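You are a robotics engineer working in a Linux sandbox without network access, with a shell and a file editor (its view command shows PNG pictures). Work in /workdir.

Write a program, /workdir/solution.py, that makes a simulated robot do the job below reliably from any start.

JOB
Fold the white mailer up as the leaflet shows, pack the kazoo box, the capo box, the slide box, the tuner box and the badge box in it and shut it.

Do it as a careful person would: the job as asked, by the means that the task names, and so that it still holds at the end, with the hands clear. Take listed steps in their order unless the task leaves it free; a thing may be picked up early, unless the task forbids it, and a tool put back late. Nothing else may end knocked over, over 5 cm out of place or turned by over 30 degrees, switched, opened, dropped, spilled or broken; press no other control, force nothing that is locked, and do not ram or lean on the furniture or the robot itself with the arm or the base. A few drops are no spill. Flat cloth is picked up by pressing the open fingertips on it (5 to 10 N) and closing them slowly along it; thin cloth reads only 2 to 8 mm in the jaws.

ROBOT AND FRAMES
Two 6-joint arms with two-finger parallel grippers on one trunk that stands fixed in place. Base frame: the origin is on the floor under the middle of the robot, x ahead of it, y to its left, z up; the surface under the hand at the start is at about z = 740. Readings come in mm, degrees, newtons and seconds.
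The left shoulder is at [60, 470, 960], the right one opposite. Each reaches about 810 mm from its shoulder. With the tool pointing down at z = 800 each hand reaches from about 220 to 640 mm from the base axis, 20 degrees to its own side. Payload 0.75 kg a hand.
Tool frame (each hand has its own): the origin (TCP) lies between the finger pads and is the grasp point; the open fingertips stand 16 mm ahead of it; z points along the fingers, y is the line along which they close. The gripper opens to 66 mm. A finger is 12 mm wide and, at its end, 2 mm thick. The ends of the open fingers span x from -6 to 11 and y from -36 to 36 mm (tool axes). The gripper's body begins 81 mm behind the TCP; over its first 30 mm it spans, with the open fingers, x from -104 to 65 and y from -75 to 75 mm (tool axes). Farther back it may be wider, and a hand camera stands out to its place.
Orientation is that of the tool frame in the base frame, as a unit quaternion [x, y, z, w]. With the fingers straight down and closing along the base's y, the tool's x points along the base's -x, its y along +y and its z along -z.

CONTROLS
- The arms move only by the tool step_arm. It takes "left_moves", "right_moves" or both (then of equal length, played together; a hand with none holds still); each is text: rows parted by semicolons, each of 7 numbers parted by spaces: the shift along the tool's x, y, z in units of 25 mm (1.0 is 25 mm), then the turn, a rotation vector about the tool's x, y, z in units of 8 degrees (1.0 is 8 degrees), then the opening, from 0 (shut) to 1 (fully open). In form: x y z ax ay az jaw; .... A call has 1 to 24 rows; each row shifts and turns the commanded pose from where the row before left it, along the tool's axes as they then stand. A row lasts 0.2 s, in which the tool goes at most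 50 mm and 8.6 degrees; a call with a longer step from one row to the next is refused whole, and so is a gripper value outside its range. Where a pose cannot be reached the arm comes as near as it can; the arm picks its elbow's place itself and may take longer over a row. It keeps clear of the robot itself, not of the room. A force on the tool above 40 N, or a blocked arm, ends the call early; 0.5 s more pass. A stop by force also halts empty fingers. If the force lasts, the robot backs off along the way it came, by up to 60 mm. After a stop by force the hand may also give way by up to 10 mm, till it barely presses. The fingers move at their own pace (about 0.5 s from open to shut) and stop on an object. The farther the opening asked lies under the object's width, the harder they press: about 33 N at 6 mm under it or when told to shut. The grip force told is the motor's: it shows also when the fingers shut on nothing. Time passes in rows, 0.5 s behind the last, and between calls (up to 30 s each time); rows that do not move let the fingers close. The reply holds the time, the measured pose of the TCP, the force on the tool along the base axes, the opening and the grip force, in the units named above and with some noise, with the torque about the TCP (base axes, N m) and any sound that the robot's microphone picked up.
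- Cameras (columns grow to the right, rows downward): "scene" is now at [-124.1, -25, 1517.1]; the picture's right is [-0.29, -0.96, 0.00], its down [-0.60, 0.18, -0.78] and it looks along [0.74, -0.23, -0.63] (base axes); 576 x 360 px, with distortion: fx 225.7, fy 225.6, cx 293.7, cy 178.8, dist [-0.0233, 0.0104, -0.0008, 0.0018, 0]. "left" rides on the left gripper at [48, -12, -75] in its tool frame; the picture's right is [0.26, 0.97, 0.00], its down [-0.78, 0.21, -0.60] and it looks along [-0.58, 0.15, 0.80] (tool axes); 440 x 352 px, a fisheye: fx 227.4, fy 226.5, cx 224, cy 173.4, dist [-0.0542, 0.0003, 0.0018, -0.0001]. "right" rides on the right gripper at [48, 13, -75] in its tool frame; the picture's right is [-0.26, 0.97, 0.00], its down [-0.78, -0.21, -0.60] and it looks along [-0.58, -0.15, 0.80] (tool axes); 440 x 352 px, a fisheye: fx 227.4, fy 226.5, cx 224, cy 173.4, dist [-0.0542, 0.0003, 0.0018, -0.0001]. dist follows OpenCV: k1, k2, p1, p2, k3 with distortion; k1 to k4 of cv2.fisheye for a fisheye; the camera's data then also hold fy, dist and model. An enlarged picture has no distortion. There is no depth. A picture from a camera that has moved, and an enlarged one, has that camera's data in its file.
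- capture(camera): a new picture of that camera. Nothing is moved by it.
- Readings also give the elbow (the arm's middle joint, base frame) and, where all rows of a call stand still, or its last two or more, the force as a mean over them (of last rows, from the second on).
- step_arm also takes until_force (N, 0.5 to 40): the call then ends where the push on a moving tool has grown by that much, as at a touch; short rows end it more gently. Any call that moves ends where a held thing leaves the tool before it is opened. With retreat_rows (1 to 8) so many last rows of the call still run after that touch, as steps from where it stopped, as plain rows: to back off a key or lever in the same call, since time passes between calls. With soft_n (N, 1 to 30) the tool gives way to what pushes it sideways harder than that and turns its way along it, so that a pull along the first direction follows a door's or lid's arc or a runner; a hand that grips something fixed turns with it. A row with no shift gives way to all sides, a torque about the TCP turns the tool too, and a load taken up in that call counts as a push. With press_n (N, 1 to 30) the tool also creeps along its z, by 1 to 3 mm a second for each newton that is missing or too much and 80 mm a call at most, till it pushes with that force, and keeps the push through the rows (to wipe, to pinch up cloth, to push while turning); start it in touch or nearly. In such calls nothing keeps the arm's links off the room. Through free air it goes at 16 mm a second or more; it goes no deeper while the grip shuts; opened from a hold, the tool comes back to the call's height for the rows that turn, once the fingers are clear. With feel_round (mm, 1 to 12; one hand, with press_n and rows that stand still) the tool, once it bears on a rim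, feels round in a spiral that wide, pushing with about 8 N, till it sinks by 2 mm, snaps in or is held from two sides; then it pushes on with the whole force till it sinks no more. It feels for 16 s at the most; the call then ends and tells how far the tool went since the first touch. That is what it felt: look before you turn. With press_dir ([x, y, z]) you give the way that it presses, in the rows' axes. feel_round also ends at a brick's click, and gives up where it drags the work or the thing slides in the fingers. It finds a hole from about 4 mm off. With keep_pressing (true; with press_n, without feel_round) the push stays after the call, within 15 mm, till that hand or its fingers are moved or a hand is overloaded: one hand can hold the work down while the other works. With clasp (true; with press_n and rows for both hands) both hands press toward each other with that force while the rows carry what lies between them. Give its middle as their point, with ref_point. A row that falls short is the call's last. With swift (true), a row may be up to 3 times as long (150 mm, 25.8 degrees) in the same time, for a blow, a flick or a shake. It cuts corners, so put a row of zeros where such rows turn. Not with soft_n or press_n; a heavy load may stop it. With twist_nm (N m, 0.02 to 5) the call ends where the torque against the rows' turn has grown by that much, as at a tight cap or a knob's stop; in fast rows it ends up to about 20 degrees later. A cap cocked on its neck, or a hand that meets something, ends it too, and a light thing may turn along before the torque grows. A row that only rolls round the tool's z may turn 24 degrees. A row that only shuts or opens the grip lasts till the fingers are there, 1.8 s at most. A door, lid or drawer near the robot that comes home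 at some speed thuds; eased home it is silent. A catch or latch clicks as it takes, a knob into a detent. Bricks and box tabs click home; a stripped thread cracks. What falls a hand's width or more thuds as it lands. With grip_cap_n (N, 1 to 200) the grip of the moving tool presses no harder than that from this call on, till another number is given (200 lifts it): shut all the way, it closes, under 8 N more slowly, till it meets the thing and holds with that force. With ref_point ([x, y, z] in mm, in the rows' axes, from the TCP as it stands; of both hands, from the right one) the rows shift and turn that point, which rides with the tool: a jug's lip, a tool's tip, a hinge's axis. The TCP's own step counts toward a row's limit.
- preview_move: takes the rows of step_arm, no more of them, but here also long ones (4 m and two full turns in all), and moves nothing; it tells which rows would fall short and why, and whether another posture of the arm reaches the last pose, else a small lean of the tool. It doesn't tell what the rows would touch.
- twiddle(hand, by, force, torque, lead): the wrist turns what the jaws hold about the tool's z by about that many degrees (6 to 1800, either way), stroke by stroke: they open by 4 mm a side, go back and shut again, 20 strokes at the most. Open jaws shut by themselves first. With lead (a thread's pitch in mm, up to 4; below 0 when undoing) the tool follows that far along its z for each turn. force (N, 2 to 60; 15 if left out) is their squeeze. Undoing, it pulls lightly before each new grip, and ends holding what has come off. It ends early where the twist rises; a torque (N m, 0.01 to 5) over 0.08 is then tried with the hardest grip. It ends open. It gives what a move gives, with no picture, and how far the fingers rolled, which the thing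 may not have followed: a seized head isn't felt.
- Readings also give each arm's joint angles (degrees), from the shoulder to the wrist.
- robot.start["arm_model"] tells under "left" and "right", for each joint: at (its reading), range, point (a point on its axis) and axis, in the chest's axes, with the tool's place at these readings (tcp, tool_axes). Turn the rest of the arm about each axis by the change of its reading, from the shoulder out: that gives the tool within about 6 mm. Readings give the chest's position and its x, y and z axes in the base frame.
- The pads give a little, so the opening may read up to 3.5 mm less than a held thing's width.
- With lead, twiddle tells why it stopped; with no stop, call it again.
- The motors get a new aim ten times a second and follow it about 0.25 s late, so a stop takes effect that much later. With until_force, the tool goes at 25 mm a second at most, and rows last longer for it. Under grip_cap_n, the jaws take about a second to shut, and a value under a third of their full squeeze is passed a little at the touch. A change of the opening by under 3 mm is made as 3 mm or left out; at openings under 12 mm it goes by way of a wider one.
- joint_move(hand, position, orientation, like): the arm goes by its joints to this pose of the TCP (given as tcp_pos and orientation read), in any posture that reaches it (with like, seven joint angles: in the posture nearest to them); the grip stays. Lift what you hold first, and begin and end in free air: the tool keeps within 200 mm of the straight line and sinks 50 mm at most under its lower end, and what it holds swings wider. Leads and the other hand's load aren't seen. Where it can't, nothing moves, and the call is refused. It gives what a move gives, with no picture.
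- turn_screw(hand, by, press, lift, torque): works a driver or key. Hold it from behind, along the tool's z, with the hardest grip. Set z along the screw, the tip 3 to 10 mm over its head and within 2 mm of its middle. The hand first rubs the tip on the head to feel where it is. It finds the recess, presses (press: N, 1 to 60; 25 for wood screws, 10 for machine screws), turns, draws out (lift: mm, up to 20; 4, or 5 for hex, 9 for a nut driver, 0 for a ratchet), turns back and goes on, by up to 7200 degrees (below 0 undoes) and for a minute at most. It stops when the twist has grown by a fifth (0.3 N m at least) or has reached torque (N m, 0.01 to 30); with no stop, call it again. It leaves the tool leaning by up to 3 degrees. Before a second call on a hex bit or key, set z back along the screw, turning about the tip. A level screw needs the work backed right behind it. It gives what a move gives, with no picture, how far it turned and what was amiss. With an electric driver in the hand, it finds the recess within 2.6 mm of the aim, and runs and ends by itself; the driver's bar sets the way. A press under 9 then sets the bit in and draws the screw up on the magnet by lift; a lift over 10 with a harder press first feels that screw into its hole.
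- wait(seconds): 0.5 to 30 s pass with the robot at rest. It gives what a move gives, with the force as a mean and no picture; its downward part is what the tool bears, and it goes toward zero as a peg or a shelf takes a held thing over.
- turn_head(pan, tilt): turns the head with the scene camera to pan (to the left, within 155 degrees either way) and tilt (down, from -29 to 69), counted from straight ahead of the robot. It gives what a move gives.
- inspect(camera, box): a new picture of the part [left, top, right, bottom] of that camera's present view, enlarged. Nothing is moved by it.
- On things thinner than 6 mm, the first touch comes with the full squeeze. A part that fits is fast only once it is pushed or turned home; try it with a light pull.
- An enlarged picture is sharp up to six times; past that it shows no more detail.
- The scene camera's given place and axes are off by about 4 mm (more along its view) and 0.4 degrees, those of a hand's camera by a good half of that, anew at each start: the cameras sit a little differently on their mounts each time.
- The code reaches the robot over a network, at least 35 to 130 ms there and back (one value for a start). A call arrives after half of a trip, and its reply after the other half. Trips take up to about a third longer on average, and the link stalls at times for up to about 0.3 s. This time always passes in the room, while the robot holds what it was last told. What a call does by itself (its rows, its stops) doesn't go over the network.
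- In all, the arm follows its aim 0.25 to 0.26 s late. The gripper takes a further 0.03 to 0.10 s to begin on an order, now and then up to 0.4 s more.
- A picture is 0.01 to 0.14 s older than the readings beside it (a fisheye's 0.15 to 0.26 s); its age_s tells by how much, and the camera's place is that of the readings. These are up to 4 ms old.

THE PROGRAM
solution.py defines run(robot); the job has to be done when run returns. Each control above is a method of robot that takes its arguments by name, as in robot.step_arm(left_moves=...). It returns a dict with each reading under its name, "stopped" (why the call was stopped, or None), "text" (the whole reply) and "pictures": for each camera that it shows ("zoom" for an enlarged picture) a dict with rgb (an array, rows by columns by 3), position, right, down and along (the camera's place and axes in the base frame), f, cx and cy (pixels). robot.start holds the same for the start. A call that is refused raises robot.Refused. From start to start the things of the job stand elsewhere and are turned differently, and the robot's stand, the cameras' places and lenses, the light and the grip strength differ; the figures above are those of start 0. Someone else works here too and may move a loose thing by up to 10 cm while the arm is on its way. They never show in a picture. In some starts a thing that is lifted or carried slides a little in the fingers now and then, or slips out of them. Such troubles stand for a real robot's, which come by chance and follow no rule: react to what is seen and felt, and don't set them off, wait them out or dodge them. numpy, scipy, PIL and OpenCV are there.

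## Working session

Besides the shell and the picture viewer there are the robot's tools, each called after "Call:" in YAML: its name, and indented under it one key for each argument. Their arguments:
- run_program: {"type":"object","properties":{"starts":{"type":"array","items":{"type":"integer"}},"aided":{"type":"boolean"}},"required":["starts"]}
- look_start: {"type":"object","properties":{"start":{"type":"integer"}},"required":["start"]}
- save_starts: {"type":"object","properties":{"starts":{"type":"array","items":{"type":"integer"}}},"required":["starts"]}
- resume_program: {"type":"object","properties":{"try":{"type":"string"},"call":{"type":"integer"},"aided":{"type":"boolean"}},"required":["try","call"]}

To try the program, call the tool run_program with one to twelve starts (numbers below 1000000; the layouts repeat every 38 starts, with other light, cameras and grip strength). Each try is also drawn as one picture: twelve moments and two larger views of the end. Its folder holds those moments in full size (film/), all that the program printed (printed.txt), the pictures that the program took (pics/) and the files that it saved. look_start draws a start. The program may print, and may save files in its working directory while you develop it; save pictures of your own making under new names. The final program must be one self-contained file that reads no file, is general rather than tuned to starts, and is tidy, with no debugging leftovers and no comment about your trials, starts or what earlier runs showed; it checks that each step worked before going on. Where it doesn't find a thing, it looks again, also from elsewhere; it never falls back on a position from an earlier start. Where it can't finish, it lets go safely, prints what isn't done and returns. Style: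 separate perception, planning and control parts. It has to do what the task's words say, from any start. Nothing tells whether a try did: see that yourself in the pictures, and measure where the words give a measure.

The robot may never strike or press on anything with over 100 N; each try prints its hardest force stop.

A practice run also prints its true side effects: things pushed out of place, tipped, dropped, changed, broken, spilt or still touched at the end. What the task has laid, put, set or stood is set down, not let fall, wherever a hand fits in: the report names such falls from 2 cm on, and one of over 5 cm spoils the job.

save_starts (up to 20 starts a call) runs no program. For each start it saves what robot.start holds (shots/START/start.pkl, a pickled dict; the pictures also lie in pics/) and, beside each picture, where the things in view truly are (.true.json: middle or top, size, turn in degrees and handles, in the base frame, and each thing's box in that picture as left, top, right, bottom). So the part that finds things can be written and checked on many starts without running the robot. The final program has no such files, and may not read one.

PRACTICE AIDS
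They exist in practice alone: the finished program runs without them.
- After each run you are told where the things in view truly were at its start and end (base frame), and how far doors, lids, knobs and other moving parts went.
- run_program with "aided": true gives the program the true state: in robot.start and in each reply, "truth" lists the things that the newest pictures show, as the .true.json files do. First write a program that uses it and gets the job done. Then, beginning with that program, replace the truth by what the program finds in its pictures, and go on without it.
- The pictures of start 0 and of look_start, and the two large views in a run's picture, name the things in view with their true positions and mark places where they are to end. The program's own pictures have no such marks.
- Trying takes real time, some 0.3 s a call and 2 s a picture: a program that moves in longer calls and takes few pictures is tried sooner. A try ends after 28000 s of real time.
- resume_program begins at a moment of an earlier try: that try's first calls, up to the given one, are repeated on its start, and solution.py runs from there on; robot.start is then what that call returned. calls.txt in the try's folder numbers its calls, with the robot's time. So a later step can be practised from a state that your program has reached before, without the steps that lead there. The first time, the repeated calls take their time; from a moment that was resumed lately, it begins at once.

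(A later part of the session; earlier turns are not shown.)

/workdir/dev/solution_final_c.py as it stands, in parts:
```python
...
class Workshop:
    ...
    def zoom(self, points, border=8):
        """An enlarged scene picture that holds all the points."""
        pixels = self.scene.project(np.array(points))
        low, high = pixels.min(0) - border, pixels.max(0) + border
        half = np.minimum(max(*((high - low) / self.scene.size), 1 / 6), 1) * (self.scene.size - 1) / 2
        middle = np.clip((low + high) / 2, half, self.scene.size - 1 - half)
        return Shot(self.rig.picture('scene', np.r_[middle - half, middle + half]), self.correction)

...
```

View /workdir/view/end130.png

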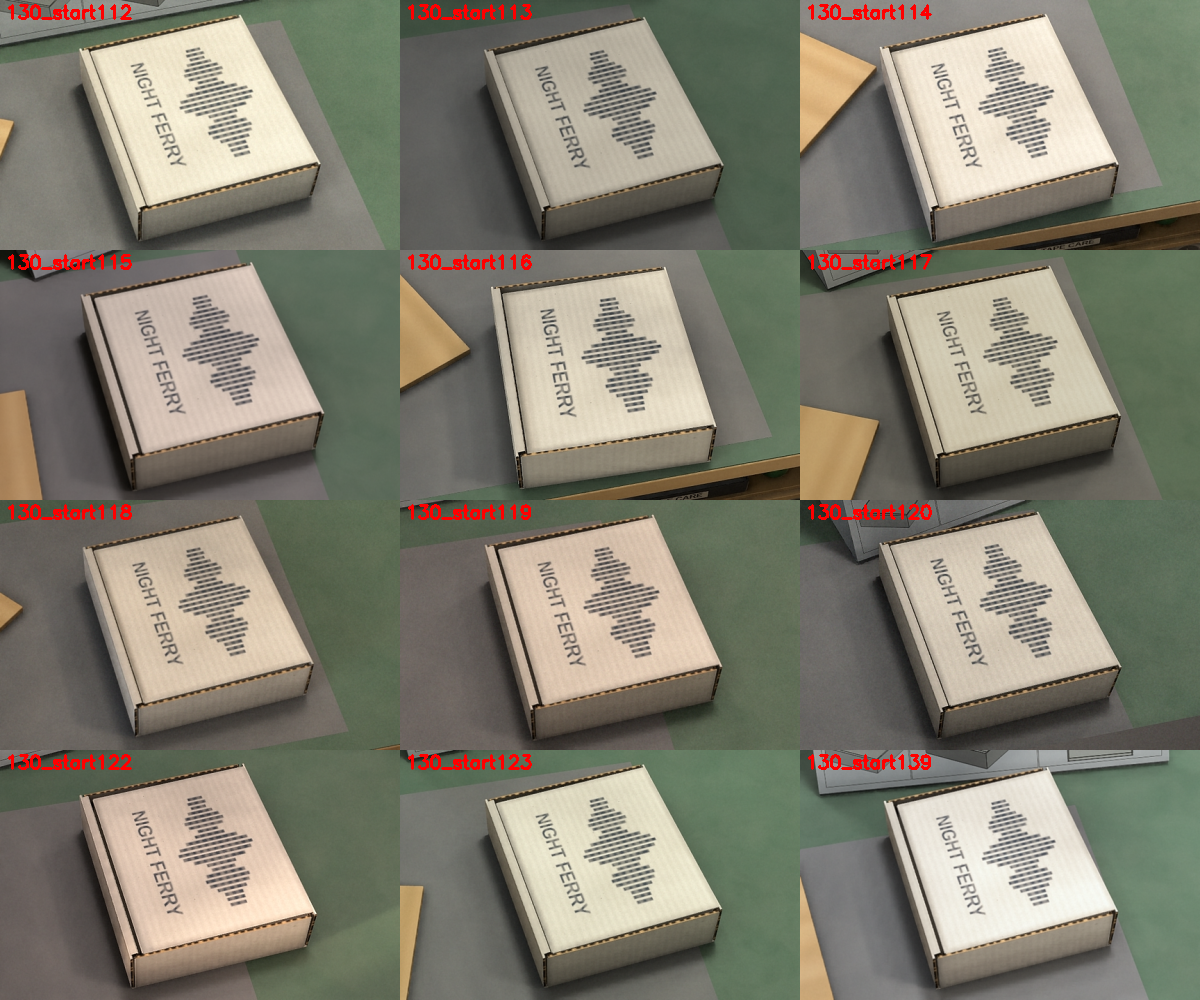

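View /workdir/view/tray130.png

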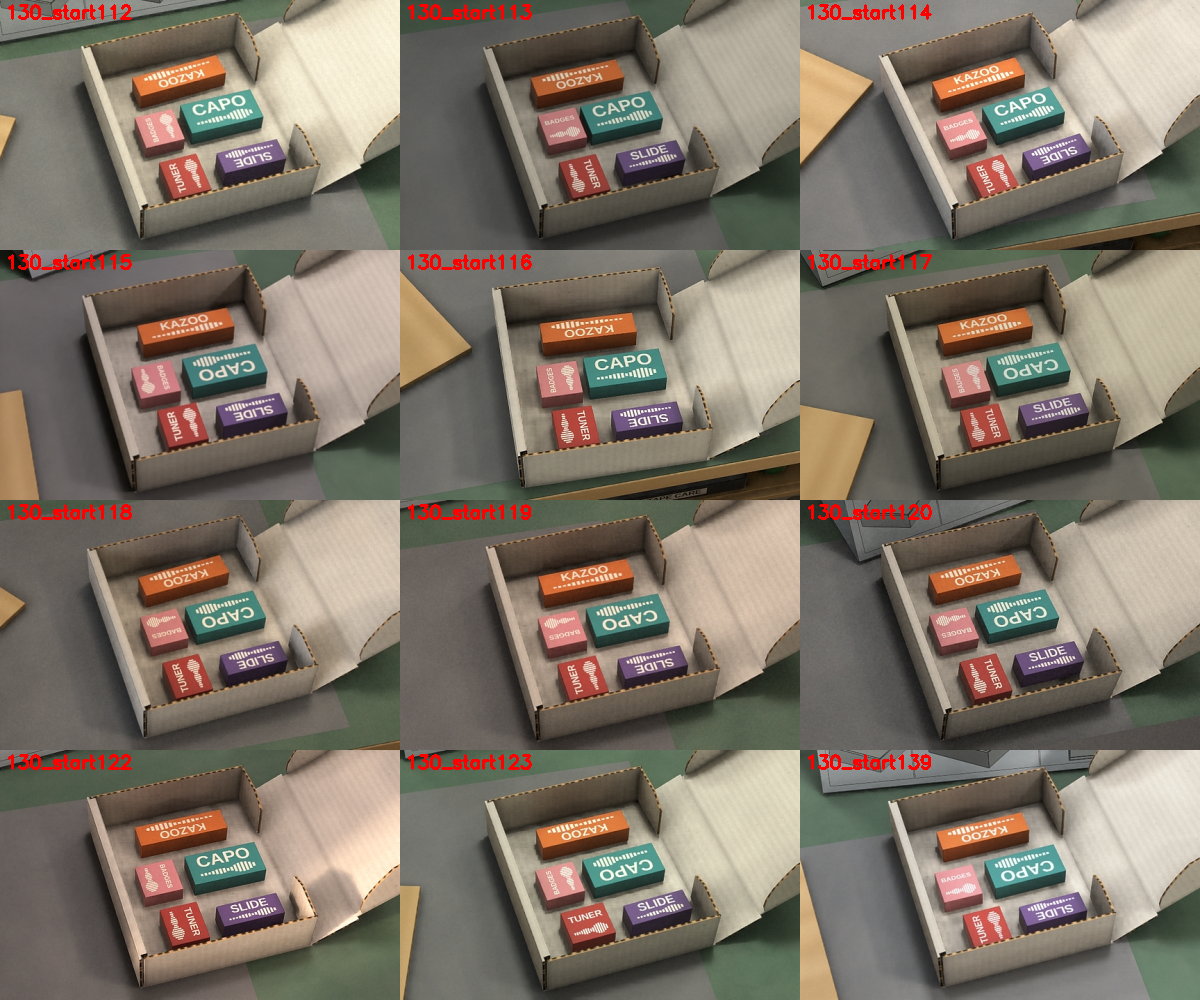

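```bash
cd /workdir; ls view | head -40; grep -il leaflet -r notes* *.md 2>/dev/null; ls; cat src/g3_packing.py; cat src/e4_packing.py
```

```text
a.png
all0.png
all20.png
b.png
cal22.pkl
cal24.pkl
caldata.pkl
end130.png
fr.pkl
rect_raw.png
tray130.png
dev
pics
runs
shots
solution.py
src
start0
tools
view
# ======================================================================================================
# The job: packing
# ======================================================================================================

class Packer(Folding):
    """Puts the boxes in the tray, one after the other."""
    PLAIN, FAINT = 0.64, 0.45       # merits of a box that is surely seen, and of one that barely is

    def __init__(self, robot):
        super().__init__(robot)
        self.packed, self.failed_grasps = [], []

    def others(self, item):
        return [box for name, box in self.boxes.items() if name != item.name]

    def box_views(self, item, hand):
        """Ever more pictures in which an item may be found: the head's first, then the hands' from above."""
        known, tray = self.boxes.get(item.name), self.mailer.pose[:3, 3]
        if hand:
            yield self.hand_view(hand)
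        if known:
            yield self.view(self.zoom(known.skin(), 25))
        self.park(LEFT, RIGHT)
        board = np.array([*np.argwhere(self.survey.board).mean(0) * CELL + [MAP_X[0], MAP_Y[0]], TABLE])
        likeliest = known.pose[:3, 3] if known else board
        spots = sorted(grid((330, 560), (-480, -240, 0, 240), [TABLE]), key=lambda spot: norm(spot - likeliest))
        for spot in [likeliest, tray, *spots]:
            yield self.view(self.zoom(spot + grid((-160, 160), (-160, 160), (0, 40)), 0))
        for spot in [likeliest, tray, *spots]:
            peek = plan_peek(self.kinematics(), self.room, spot)
            if peek:
                self.park(OTHER[peek[0]])
                self.travel(*peek, FULL_OPENING)
                yield self.hand_view(peek[0])

    def find(self, item, view):
        return BoxFinder(view, item, self.mailer, self.survey.board, self.others(item)).find(self.boxes.get(item.name))

    def locate(self, item, hand=None):
        """Finds an item, if need be far from where it was; a hand that is over it is asked first."""
        known, best = self.boxes.get(item.name), (None, self.FAINT)
        for view in self.box_views(item, hand):
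            box, merit = self.find(item, view)
            merit += 0.15 * bool(box and known and box.distance_from(known) < 8)
            best = max(best, (box, merit), key=lambda each: each[1])
            if merit > self.PLAIN:
                break
        if not best[0]:
            raise Setback(f'the {item.name} is not to be seen')
        self.boxes[item.name] = best[0]
        return best[0]

    def pack_next(self):
        """Takes the next box to its slot, or a part of the way there."""
        loose = [item for item in ITEMS if item.name not in self.packed]
        self.park(LEFT, RIGHT)
        for item in loose:
            self.locate(item)
        box, transfer = self.approach(self.boxes[loose[0].name])
        self.failed_grasps.append((transfer.hand, box.pose @ transfer.grasp))
        (self.carry_box if transfer.width else self.slide_box)(box, transfer)
        self.failed_grasps.clear()
        if transfer.into_tray:
            self.packed.append(box.item.name)
            self.check_tray()

    def approach(self, box):
        """Plans a transfer and brings its hand over the box, which the hand's camera then measures."""
        for _ in range(4):
            transfer = TransferPlanner(self.kinematics(), self.room, self.survey, self.mailer,
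                                       box, self.others(box.item), self.failed_grasps).plan()
            self.park(OTHER[transfer.hand])
            self.failed_grasps.append((transfer.hand, box.pose @ transfer.grasp))
            self.travel(transfer.hand, transfer.over(box.pose), transfer.opening)
            self.failed_grasps.pop()
            planned, box = box, self.locate(box.item, transfer.hand)
            if box.distance_from(planned) < 7 and abs((box.pose - planned.pose)[2, 3]) < 12:
                return box.turned_like(planned), transfer
        raise Setback(f'the {box.item.name} does not stay where it was seen')

    def slide_box(self, box, transfer):
        rig, hand, touch = self.rig, transfer.hand, box.pose @ transfer.grasp
        rig.line(hand, shift(z=14) @ touch)
        rig.settle(hand)
        self.last_look(box, hand)
        rig.line(hand, touch, step=4)
        rig.bear(hand, 7)
        rig.grip(hand, 0, rows=2)
        rig.line(hand, transfer.goal @ transfer.grasp, step=5)
        rig.bear(hand, 0)
        rig.line(hand, transfer.over(transfer.goal))
        self.park(hand)
        self.boxes[box.item.name] = Box(box.item, transfer.goal, box.size)
        if self.locate(box.item).distance_from(box) < 10:
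            raise Setback(f'the {box.item.name} did not slide')

    def carry_box(self, box, transfer):
        self.pick_up(box, transfer)
        try:
            self.deliver(box, transfer)
        except Setback:
            self.put_back(box, transfer)
            raise

    def last_look(self, box, hand):
        """The box as it is seen from right above it, where it has to be still."""
        seen, merit = self.find(box.item, self.hand_view(hand))
        if merit > (self.PLAIN + self.FAINT) / 2 and seen.distance_from(box) > 11:
            raise Setback(f'the {box.item.name} has been moved')
        return seen.turned_like(box) if merit > self.PLAIN and abs((seen.pose - box.pose)[2, 3]) < 3 else box

    def check_held(self, box, transfer):
        if abs(self.rig.opening(transfer.hand) + 1 - transfer.width) > 8:
            raise Setback(f'the {box.item.name} is not held')

    def pick_up(self, box, transfer):
        rig, hand, grasp = self.rig, transfer.hand, box.pose @ transfer.grasp
        if norm((rig.goal(hand) - transfer.over(box.pose))[:3, 3]) > 20:
            self.travel(hand, transfer.over(box.pose), transfer.opening)
        rig.line(hand, shift(z=30) @ grasp)
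        rig.settle(hand)
        grasp = self.last_look(box, hand).pose @ transfer.grasp
        rig.line(hand, shift(z=22) @ grasp, grasp, step=6)
        if (rig.pose(hand) - grasp)[2, 3] > 6:
            raise Setback(f'the fingers did not get down beside the {box.item.name}')
        rig.grip(hand, 0, 18, rows=6)
        self.check_held(box, transfer)

    def deliver(self, box, transfer):
        rig, hand, tray = self.rig, transfer.hand, self.mailer.pose
        rig.line(hand, shift(z=CARRY_HEIGHT) @ rig.goal(hand))
        self.check_held(box, transfer)
        self.travel(hand, transfer.over(transfer.goal), load=25)
        self.check_held(box, transfer)
        goal = transfer.goal
        if transfer.into_tray:
            self.look()
            goal = self.mailer.pose @ inverse(tray) @ goal
            if norm((goal - transfer.goal)[:3, 3]) > 20:
                raise Setback('the mailer has been moved')
        self.set_down(box, transfer, goal)

    def set_down(self, box, transfer, goal):
        rig, hand, pose = self.rig, transfer.hand, goal @ transfer.grasp
        rig.line(hand, transfer.over(goal), shift(z=22) @ pose)
        rig.settle(hand)
        rig.line(hand, shift(z=-1) @ pose, step=4)
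        self.check_held(box, transfer)
        rig.grip(hand, transfer.width + 12)
        rig.line(hand, shift(z=CARRY_HEIGHT + 10) @ pose)
        self.boxes[box.item.name] = Box(box.item, goal, box.size)

    def put_back(self, box, transfer):
        """Returns a box that is still held to where it was taken from."""
        rig, hand = self.rig, transfer.hand
        if rig.opening(hand) > 10:
            rig.line(hand, shift(z=max(TABLE + CARRY_HEIGHT + 20 - rig.goal(hand)[2, 3], 0)) @ rig.goal(hand))
            self.travel(hand, transfer.over(box.pose), load=25)
            self.set_down(box, transfer, box.pose)

    def check_tray(self):
        """Looks whether the last box, or when the tray is full every box, lies in its slot."""
        self.park(LEFT, RIGHT)
        self.expect(slack=4)
        self.look()
        for item in ITEMS:
            if item.name in self.packed[-1:] or len(self.packed) == len(ITEMS):
                box = self.locate(item)
                if min(box.distance_from(Box(item, slot, box.size)) for slot in slot_poses(item, self.mailer)) > 14:
                    self.packed.remove(item.name)
                    raise Setback(f'the {item.name} does not lie in its slot')
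# ======================================================================================================
# Planning: bringing a box to its slot
# ======================================================================================================

CARRY_HEIGHT, FINGER_PLAY = 72.0, 18.0
RELAY_PLACES = grid(span(290, 540, 25), span(-150, 250, 25), span(0, 330, 30))


@dataclass
class Transfer:
    hand: str
    grasp: np.ndarray       # the tool's pose in the box's frame
    width: float            # between the fingers; 0 if their shut tips slide the box
    goal: np.ndarray        # the box's pose at the end
    into_tray: bool

    @property
    def opening(self):
        return self.width and self.width + FINGER_PLAY

    def over(self, box_pose):
        """The tool's pose at carrying height above a box."""
        return shift(z=CARRY_HEIGHT) @ box_pose @ self.grasp


def grasps_of(size):
    """Tool poses in a box's frame, with the width between the fingers and the lean of the hand."""
    options = [(along, across, lean, sign) for along, across in ((X, Y), (Y, X))
               if across @ size < FULL_OPENING - FINGER_PLAY
               for lean in (0, 12, -12, 24, -24, 35, -35, 45, -45, 54, -54) for sign in (1, -1)]
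    poses = [pointing(along * (8 * sind(lean) - along @ size * np.trunc(lean / 34) * 0.2)
                      + (5.5 + 4 * abs(sind(lean))) * Z, leaning(lean, along), sign * across)
             for along, across, lean, sign in options]
    _, acrosses, leans, _ = zip(*options)
    return np.array(poses), np.array(acrosses) @ size, np.array(leans)


def touches_of(size):
    """Tool poses in a box's frame with the shut fingertips on its top, and the lean of the hand."""
    options = grid((0, -0.25, 0.25), (0, 20, 35, 48), span(0, 330, 30), (1, -1))
    poses = [pointing(size * [along, 0, 1] + (6 * sind(lean) - 1) * Z,
                      leaning(lean, spin(2, heading) @ X), sign * spin(2, heading) @ Y)
             for along, lean, heading, sign in options]
    return np.array(poses), options[:, 1] + 80 * np.abs(options[:, 0])


def plan_peek(arms, room, spot):
    """A hand and a pose from which its camera looks down on a spot of the table, or None."""
    poses, _, leans = grasps_of(np.array([40, 40, 20]))
    poses = shift(*spot + 30 * Z) @ poses @ shift(25, 0, -150)
    merits = {hand: np.minimum(ease(arm, room, poses[:, None]), 10) - 0.1 * np.abs(leans) for hand, arm in arms.items()}
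    hand = max(merits, key=lambda hand: merits[hand].max())
    return (hand, poses[merits[hand].argmax()]) if merits[hand].max() > 0 else None


def slot_poses(item, mailer):
    """The ways in which a box may lie in its slot."""
    turns = (90, 270, 0, 180) if item.size[0] - item.size[1] < 8 else (90, 270)
    return mailer.pose @ lying([(*item.slot, yaw) for yaw in turns], CARD)


class TransferPlanner:
    """Finds a hand that can take a box to its slot, or else to a place from which the other hand can.

    A box that is awkward to grasp is first slid to a better place. Grasps that have failed are avoided.
    """
    GOOD, AWKWARD, HOPELESS = 7.0, -2.5, -11.0

    def __init__(self, arms, room, survey, mailer, box, others, failures):
        self.arms, self.room, self.survey = arms, room, survey
        self.mailer, self.box, self.failures = mailer, box, failures
        self.grasps, self.widths, self.leans = grasps_of(box.size)
        self.card = apply(mailer.pose, shell(mailer.angles))
        self.obstacles = cKDTree(np.vstack([self.card] + [other.skin() for other in others]))

    def leeway(self, hand, poses, opening):
        """How well a hand comes down to each of these poses."""
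        paths = np.stack([poses, shift(z=CARRY_HEIGHT / 2) @ poses, shift(z=CARRY_HEIGHT) @ poses], -3)
        leeway = np.minimum(joint_leeway(joint_path(self.arms[hand], paths)).min(-1), AMPLE)
        some, spheres = leeway > -8, np.vstack([HAND_SPHERES, finger_spheres(opening)])
        body = apply(poses[some], HAND_SPHERES[:, :3])
        room, table = ((free - HAND_SPHERES[:, 3]).min(1) for free in (self.room.clearance(body), body[..., 2] - TABLE))
        things = self.obstacles.query(apply(paths[some], spheres[:, :3]), distance_upper_bound=60)[0] - spheres[:, 3]
        leeway[some] = np.min([leeway[some], room / 2, 1.5 * room, table / 2, things.min((1, 2)) + 4], 0)
        for failed_hand, failed in self.failures:
            gaps = poses - failed
            alike = (norm(gaps[..., :3, 3]) < 25) & (norm(gaps[..., :3, :3]).max(-1) < 0.3)
            leeway = np.where(alike & (hand == failed_hand), np.minimum(leeway, 3) - 4, leeway)
        return leeway

    def merits(self, hand, boxes):
        """How well a hand gets at boxes that lie at these poses, for each of them and each grasp."""
        merits = np.zeros((len(boxes), len(self.grasps)))
        for width in set(self.widths):
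            some = self.widths == width
            merits[:, some] = self.leeway(hand, boxes[:, None] @ self.grasps[some], width + FINGER_PLAY)
        return merits - 0.06 * np.abs(self.leans)

    def ground(self, places, margin):
        """For places of the box: whether it lies on the board, whether on the table, and the room round it."""
        rim = apply(lying(places), grid(span(-0.5, 0.5, 0.25), (-0.5, 0.5), [0]) * (self.box.size + 2 * margin))
        rows, columns = np.moveaxis(np.rint(map_cells(rim)).astype(int), -1, 0)
        on_table = (self.room.clearance(rim + 3 * Z).min(1) > 0) & (self.room.inset(rim).min(1) > 10)
        under_card = map_mask(cv2.convexHull(self.card[:, :2].astype(np.float32))[:, 0])
        room = np.where(under_card[rows, columns].any(1), 0, self.obstacles.query(rim + 18 * Z)[0].min(1))
        return self.survey.board[rows, columns].mean(1), on_table, room

    def relay_poses(self):
        """Free places on the table and on the board."""
        on_board, on_table, room = self.ground(RELAY_PLACES, 12)
        free = ((on_board == 1) | on_table) & (room > 18)
        return lying(RELAY_PLACES[free], TABLE + BOARD_HEIGHT * on_board[free, None])

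    def plan_slide(self):
        """The best way to slide the box, with its merit."""
        ways = np.array([distance * spin(2, heading) @ X
                         for distance in (30, 50, 75, 100, 125) for heading in range(0, 360, 20)])
        place = place_of(self.box.pose)
        on_board, on_table, _ = self.ground(place + ways, 0)
        room = np.min([self.ground(place + share * ways, 0)[2] for share in (0.25, 0.5, 0.75, 1)], 0)
        goals = frame(p=ways - on_table[:, None] * (self.box.pose[2, 3] - TABLE) * Z) @ self.box.pose
        worth = np.minimum(np.max([self.merits(hand, goals).max(1) for hand in SIDE], 0), 5) - norm(ways) / 50
        worth -= 20 * ((on_board < 0.75) & ~on_table) + np.maximum(6 - room, 0)
        (touches, oddness), options = touches_of(self.box.size), []
        for hand in SIDE:
            at_first = self.leeway(hand, self.box.pose @ touches, 0)
            for i in np.argsort(-worth)[:8]:
                merits = np.minimum(at_first, self.leeway(hand, goals[i] @ touches, 0)) - 0.03 * oddness
                options.append((min(merits.max(), worth[i]) + 0.05 * (merits.max() + worth[i]),
                                Transfer(hand, touches[merits.argmax()], 0, goals[i], False)))
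        return max(options, key=lambda option: option[0])

    def plan(self):
        slots, relays = slot_poses(self.box.item, self.mailer), self.relay_poses()
        taking = {hand: self.merits(hand, self.box.pose[None]) for hand in SIDE}
        easiest = max(merits.max() for merits in taking.values())
        if easiest < self.AWKWARD:
            merit, slide = self.plan_slide()
            if merit > max(easiest + 1, self.HOPELESS):
                return slide
        putting = {hand: self.merits(hand, slots) for hand in SIDE}
        options = [(np.minimum(taking[hand], putting[hand]), hand, slots) for hand in SIDE]
        if max(merits.max() for merits, _, _ in options) < self.GOOD and len(relays):
            at_relay = {hand: self.merits(hand, relays) for hand in SIDE}
            onward = np.max([np.minimum(at_relay[hand], putting[hand].max(0)).max(1) for hand in SIDE], 0)
            turns = turn_vector(relays @ inverse(self.box.pose))
            detour = norm((relays - self.box.pose)[:, :3, 3]) / 200 + norm(turns) / 200
            for hand in SIDE:
                merits = np.minimum(np.minimum(taking[hand], at_relay[hand]), onward[:, None])
                options.append((merits - 3 - detour[:, None], hand, relays))
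        merits, hand, goals = max(options, key=lambda option: option[0].max())
        if merits.max() < self.HOPELESS:
            raise Setback(f'the {self.box.item.name} is out of reach')
        goal, grasp = np.unravel_index(merits.argmax(), merits.shape)
        return Transfer(hand, self.grasps[grasp], self.widths[grasp], goals[goal], goals is slots)
```

```bash
cd /workdir; ls pics | head; ls runs | head -20; ls runs/130_start120 runs/130_start120/film; grep -n "" runs/130_start120/calls.txt | grep -iE "stop|force|reach" | cut -c1-260 | head -20; sed -n 1,5p runs/130_start120/calls.txt | cut -c1-300
```

```text
003_start0
004_start0
005_start0
006_start0
007_start22
007_start24
008_start24
009_start24
010_start24
011_start24
012_start24
013_start24
014_start24
015_start24
016_start24
017_start24
018_start24
019_start24
020_start24
021_start24
runs/130_start120:
calls.txt
film
film.png
pics
printed.txt
solution.py

runs/130_start120/film:
00_0s.png
01_45s.png
02_135s.png
03_214s.png
04_337s.png
05_524s.png
06_805s.png
07_1000s.png
08_1234s.png
09_1520s.png
10_2077s.png
11_2325s.png
1 2.1 s joint_move
2 3.3 s step_arm
3 4.1 s joint_move
4 5.9 s step_arm
5 7.8 s step_arm
```

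View /workdir/runs/130_start120/film.png

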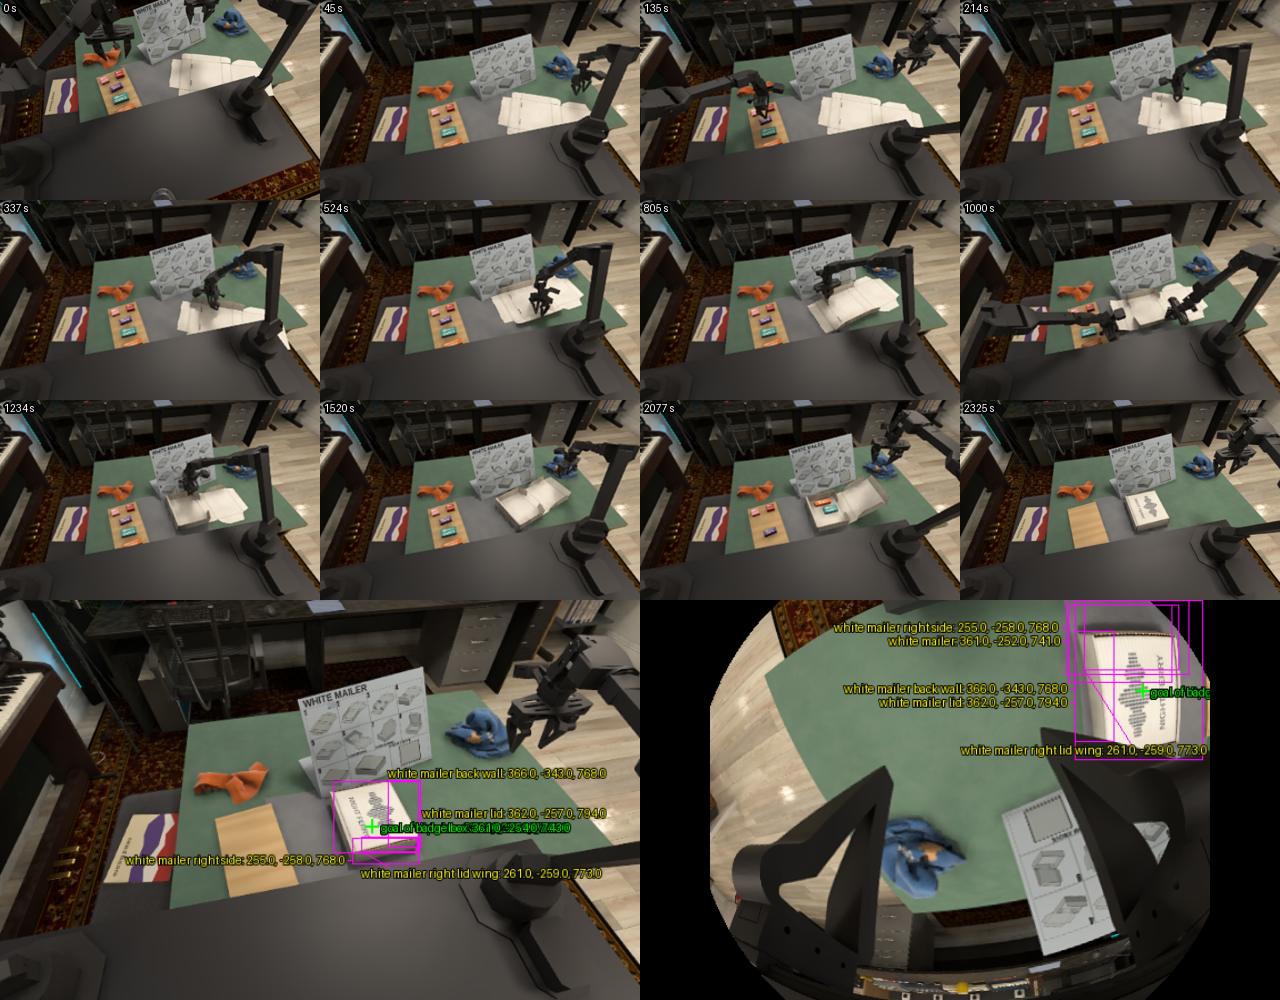

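```bash
cd /workdir; for d in runs/001* runs/002* pics/003_start0 runs/003*; do echo $d; ls $d $d/pics 2>/dev/null | head -30 | tr '\n' ' '; echo; done; ls runs | head -3
```

```text
runs/001*

runs/002*

pics/003_start0

runs/003_start0
runs/003_start0: calls.txt film film.png pics printed.txt solution.py  runs/003_start0/pics: 000_left.json 000_left.png 000_right.json 000_right.png 000_scene.json 000_scene.png 002_zoom.json 002_zoom.png 003_scene.json 003_scene.png 004_zoom.json 004_zoom.png 005_zoom.json 005_zoom.png 
003_start0
004_start0
005_start0
```

```bash
cd /workdir; python3 - <<'E'
import cv2,numpy as np,glob
fs=sorted(glob.glob('runs/003_start0/pics/*zoom.png'))
ims=[cv2.imread(f) for f in fs]; print([i.shape for i in ims])
H=max(i.shape[0] for i in ims)
cv2.imwrite('view/b.png',np.hstack([cv2.copyMakeBorder(i,0,H-i.shape[0],0,0,0) for i in ims]))
E
```

```text
[(440, 440, 3), (358, 576, 3), (358, 576, 3)]
```

View /workdir/view/b.png

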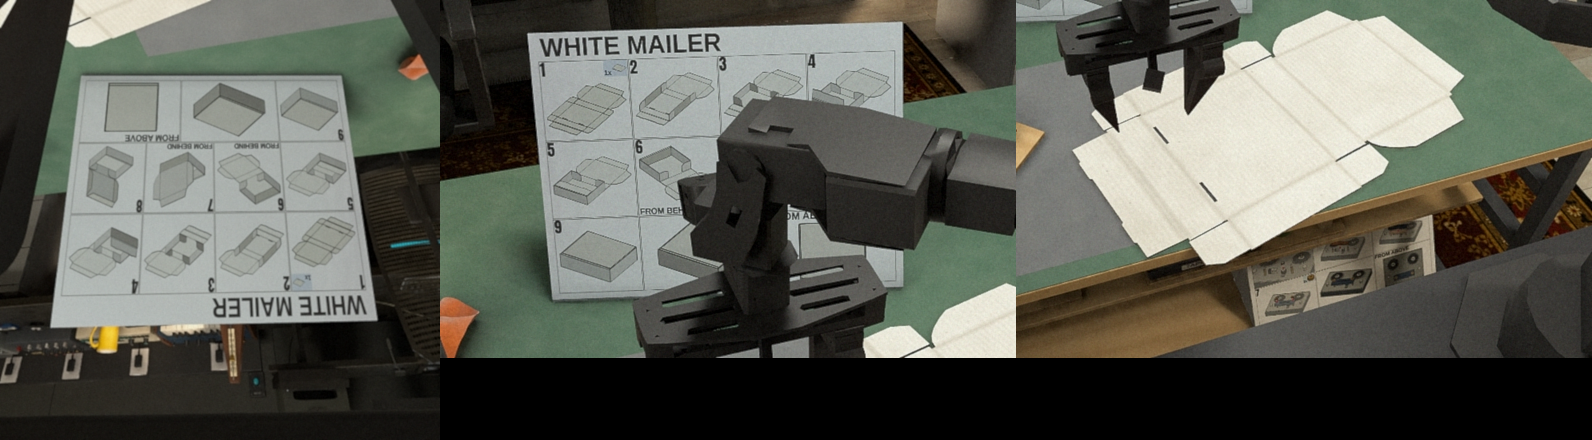

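```bash
cd /workdir; python3 - <<'E'
import cv2,numpy as np,glob
i=cv2.imread('runs/003_start0/pics/002_zoom.png')[60:335,40:390][::-1,::-1]
cv2.imwrite('view/b.png',cv2.resize(i,None,fx=3.6,fy=3.6,interpolation=cv2.INTER_CUBIC))
E
ls runs/004_start0/pics runs/005_start0/pics | tr '\n' ' '
```

```text
runs/004_start0/pics: 000_left.json 000_left.png 000_right.json 000_right.png 000_scene.json 000_scene.png 002_zoom.json 002_zoom.png 003_scene.json 003_scene.png 004_zoom.json 004_zoom.png 005_zoom.json 005_zoom.png 007_zoom.json 007_zoom.png 008_zoom.json 008_zoom.png 009_right.json 009_right.png 010_zoom.json 010_zoom.png  runs/005_start0/pics: 000_left.json 000_left.png 000_right.json 000_right.png 000_scene.json 000_scene.png 002_right.json 002_right.png 003_zoom.json 003_zoom.png 004_zoom.json 004_zoom.png 005_zoom.json 005_zoom.png 006_zoom.json 006_zoom.png 007_zoom.json 007_zoom.png 008_zoom.json 008_zoom.png 009_zoom.json 009_zoom.png 010_zoom.json 010_zoom.png 011_zoom.json 011_zoom.png 012_zoom.json 012_zoom.png 013_zoom.json 013_zoom.png 014_zoom.json 014_zoom.png 015_zoom.json 015_zoom.png 016_zoom.json 016_zoom.png 017_zoom.json 017_zoom.png 018_zoom.json 018_zoom.png 019_zoom.json 019_zoom.png 020_zoom.json 020_zoom.png 021_zoom.json 021_zoom.png 022_zoom.json 022_zoom.png 
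```

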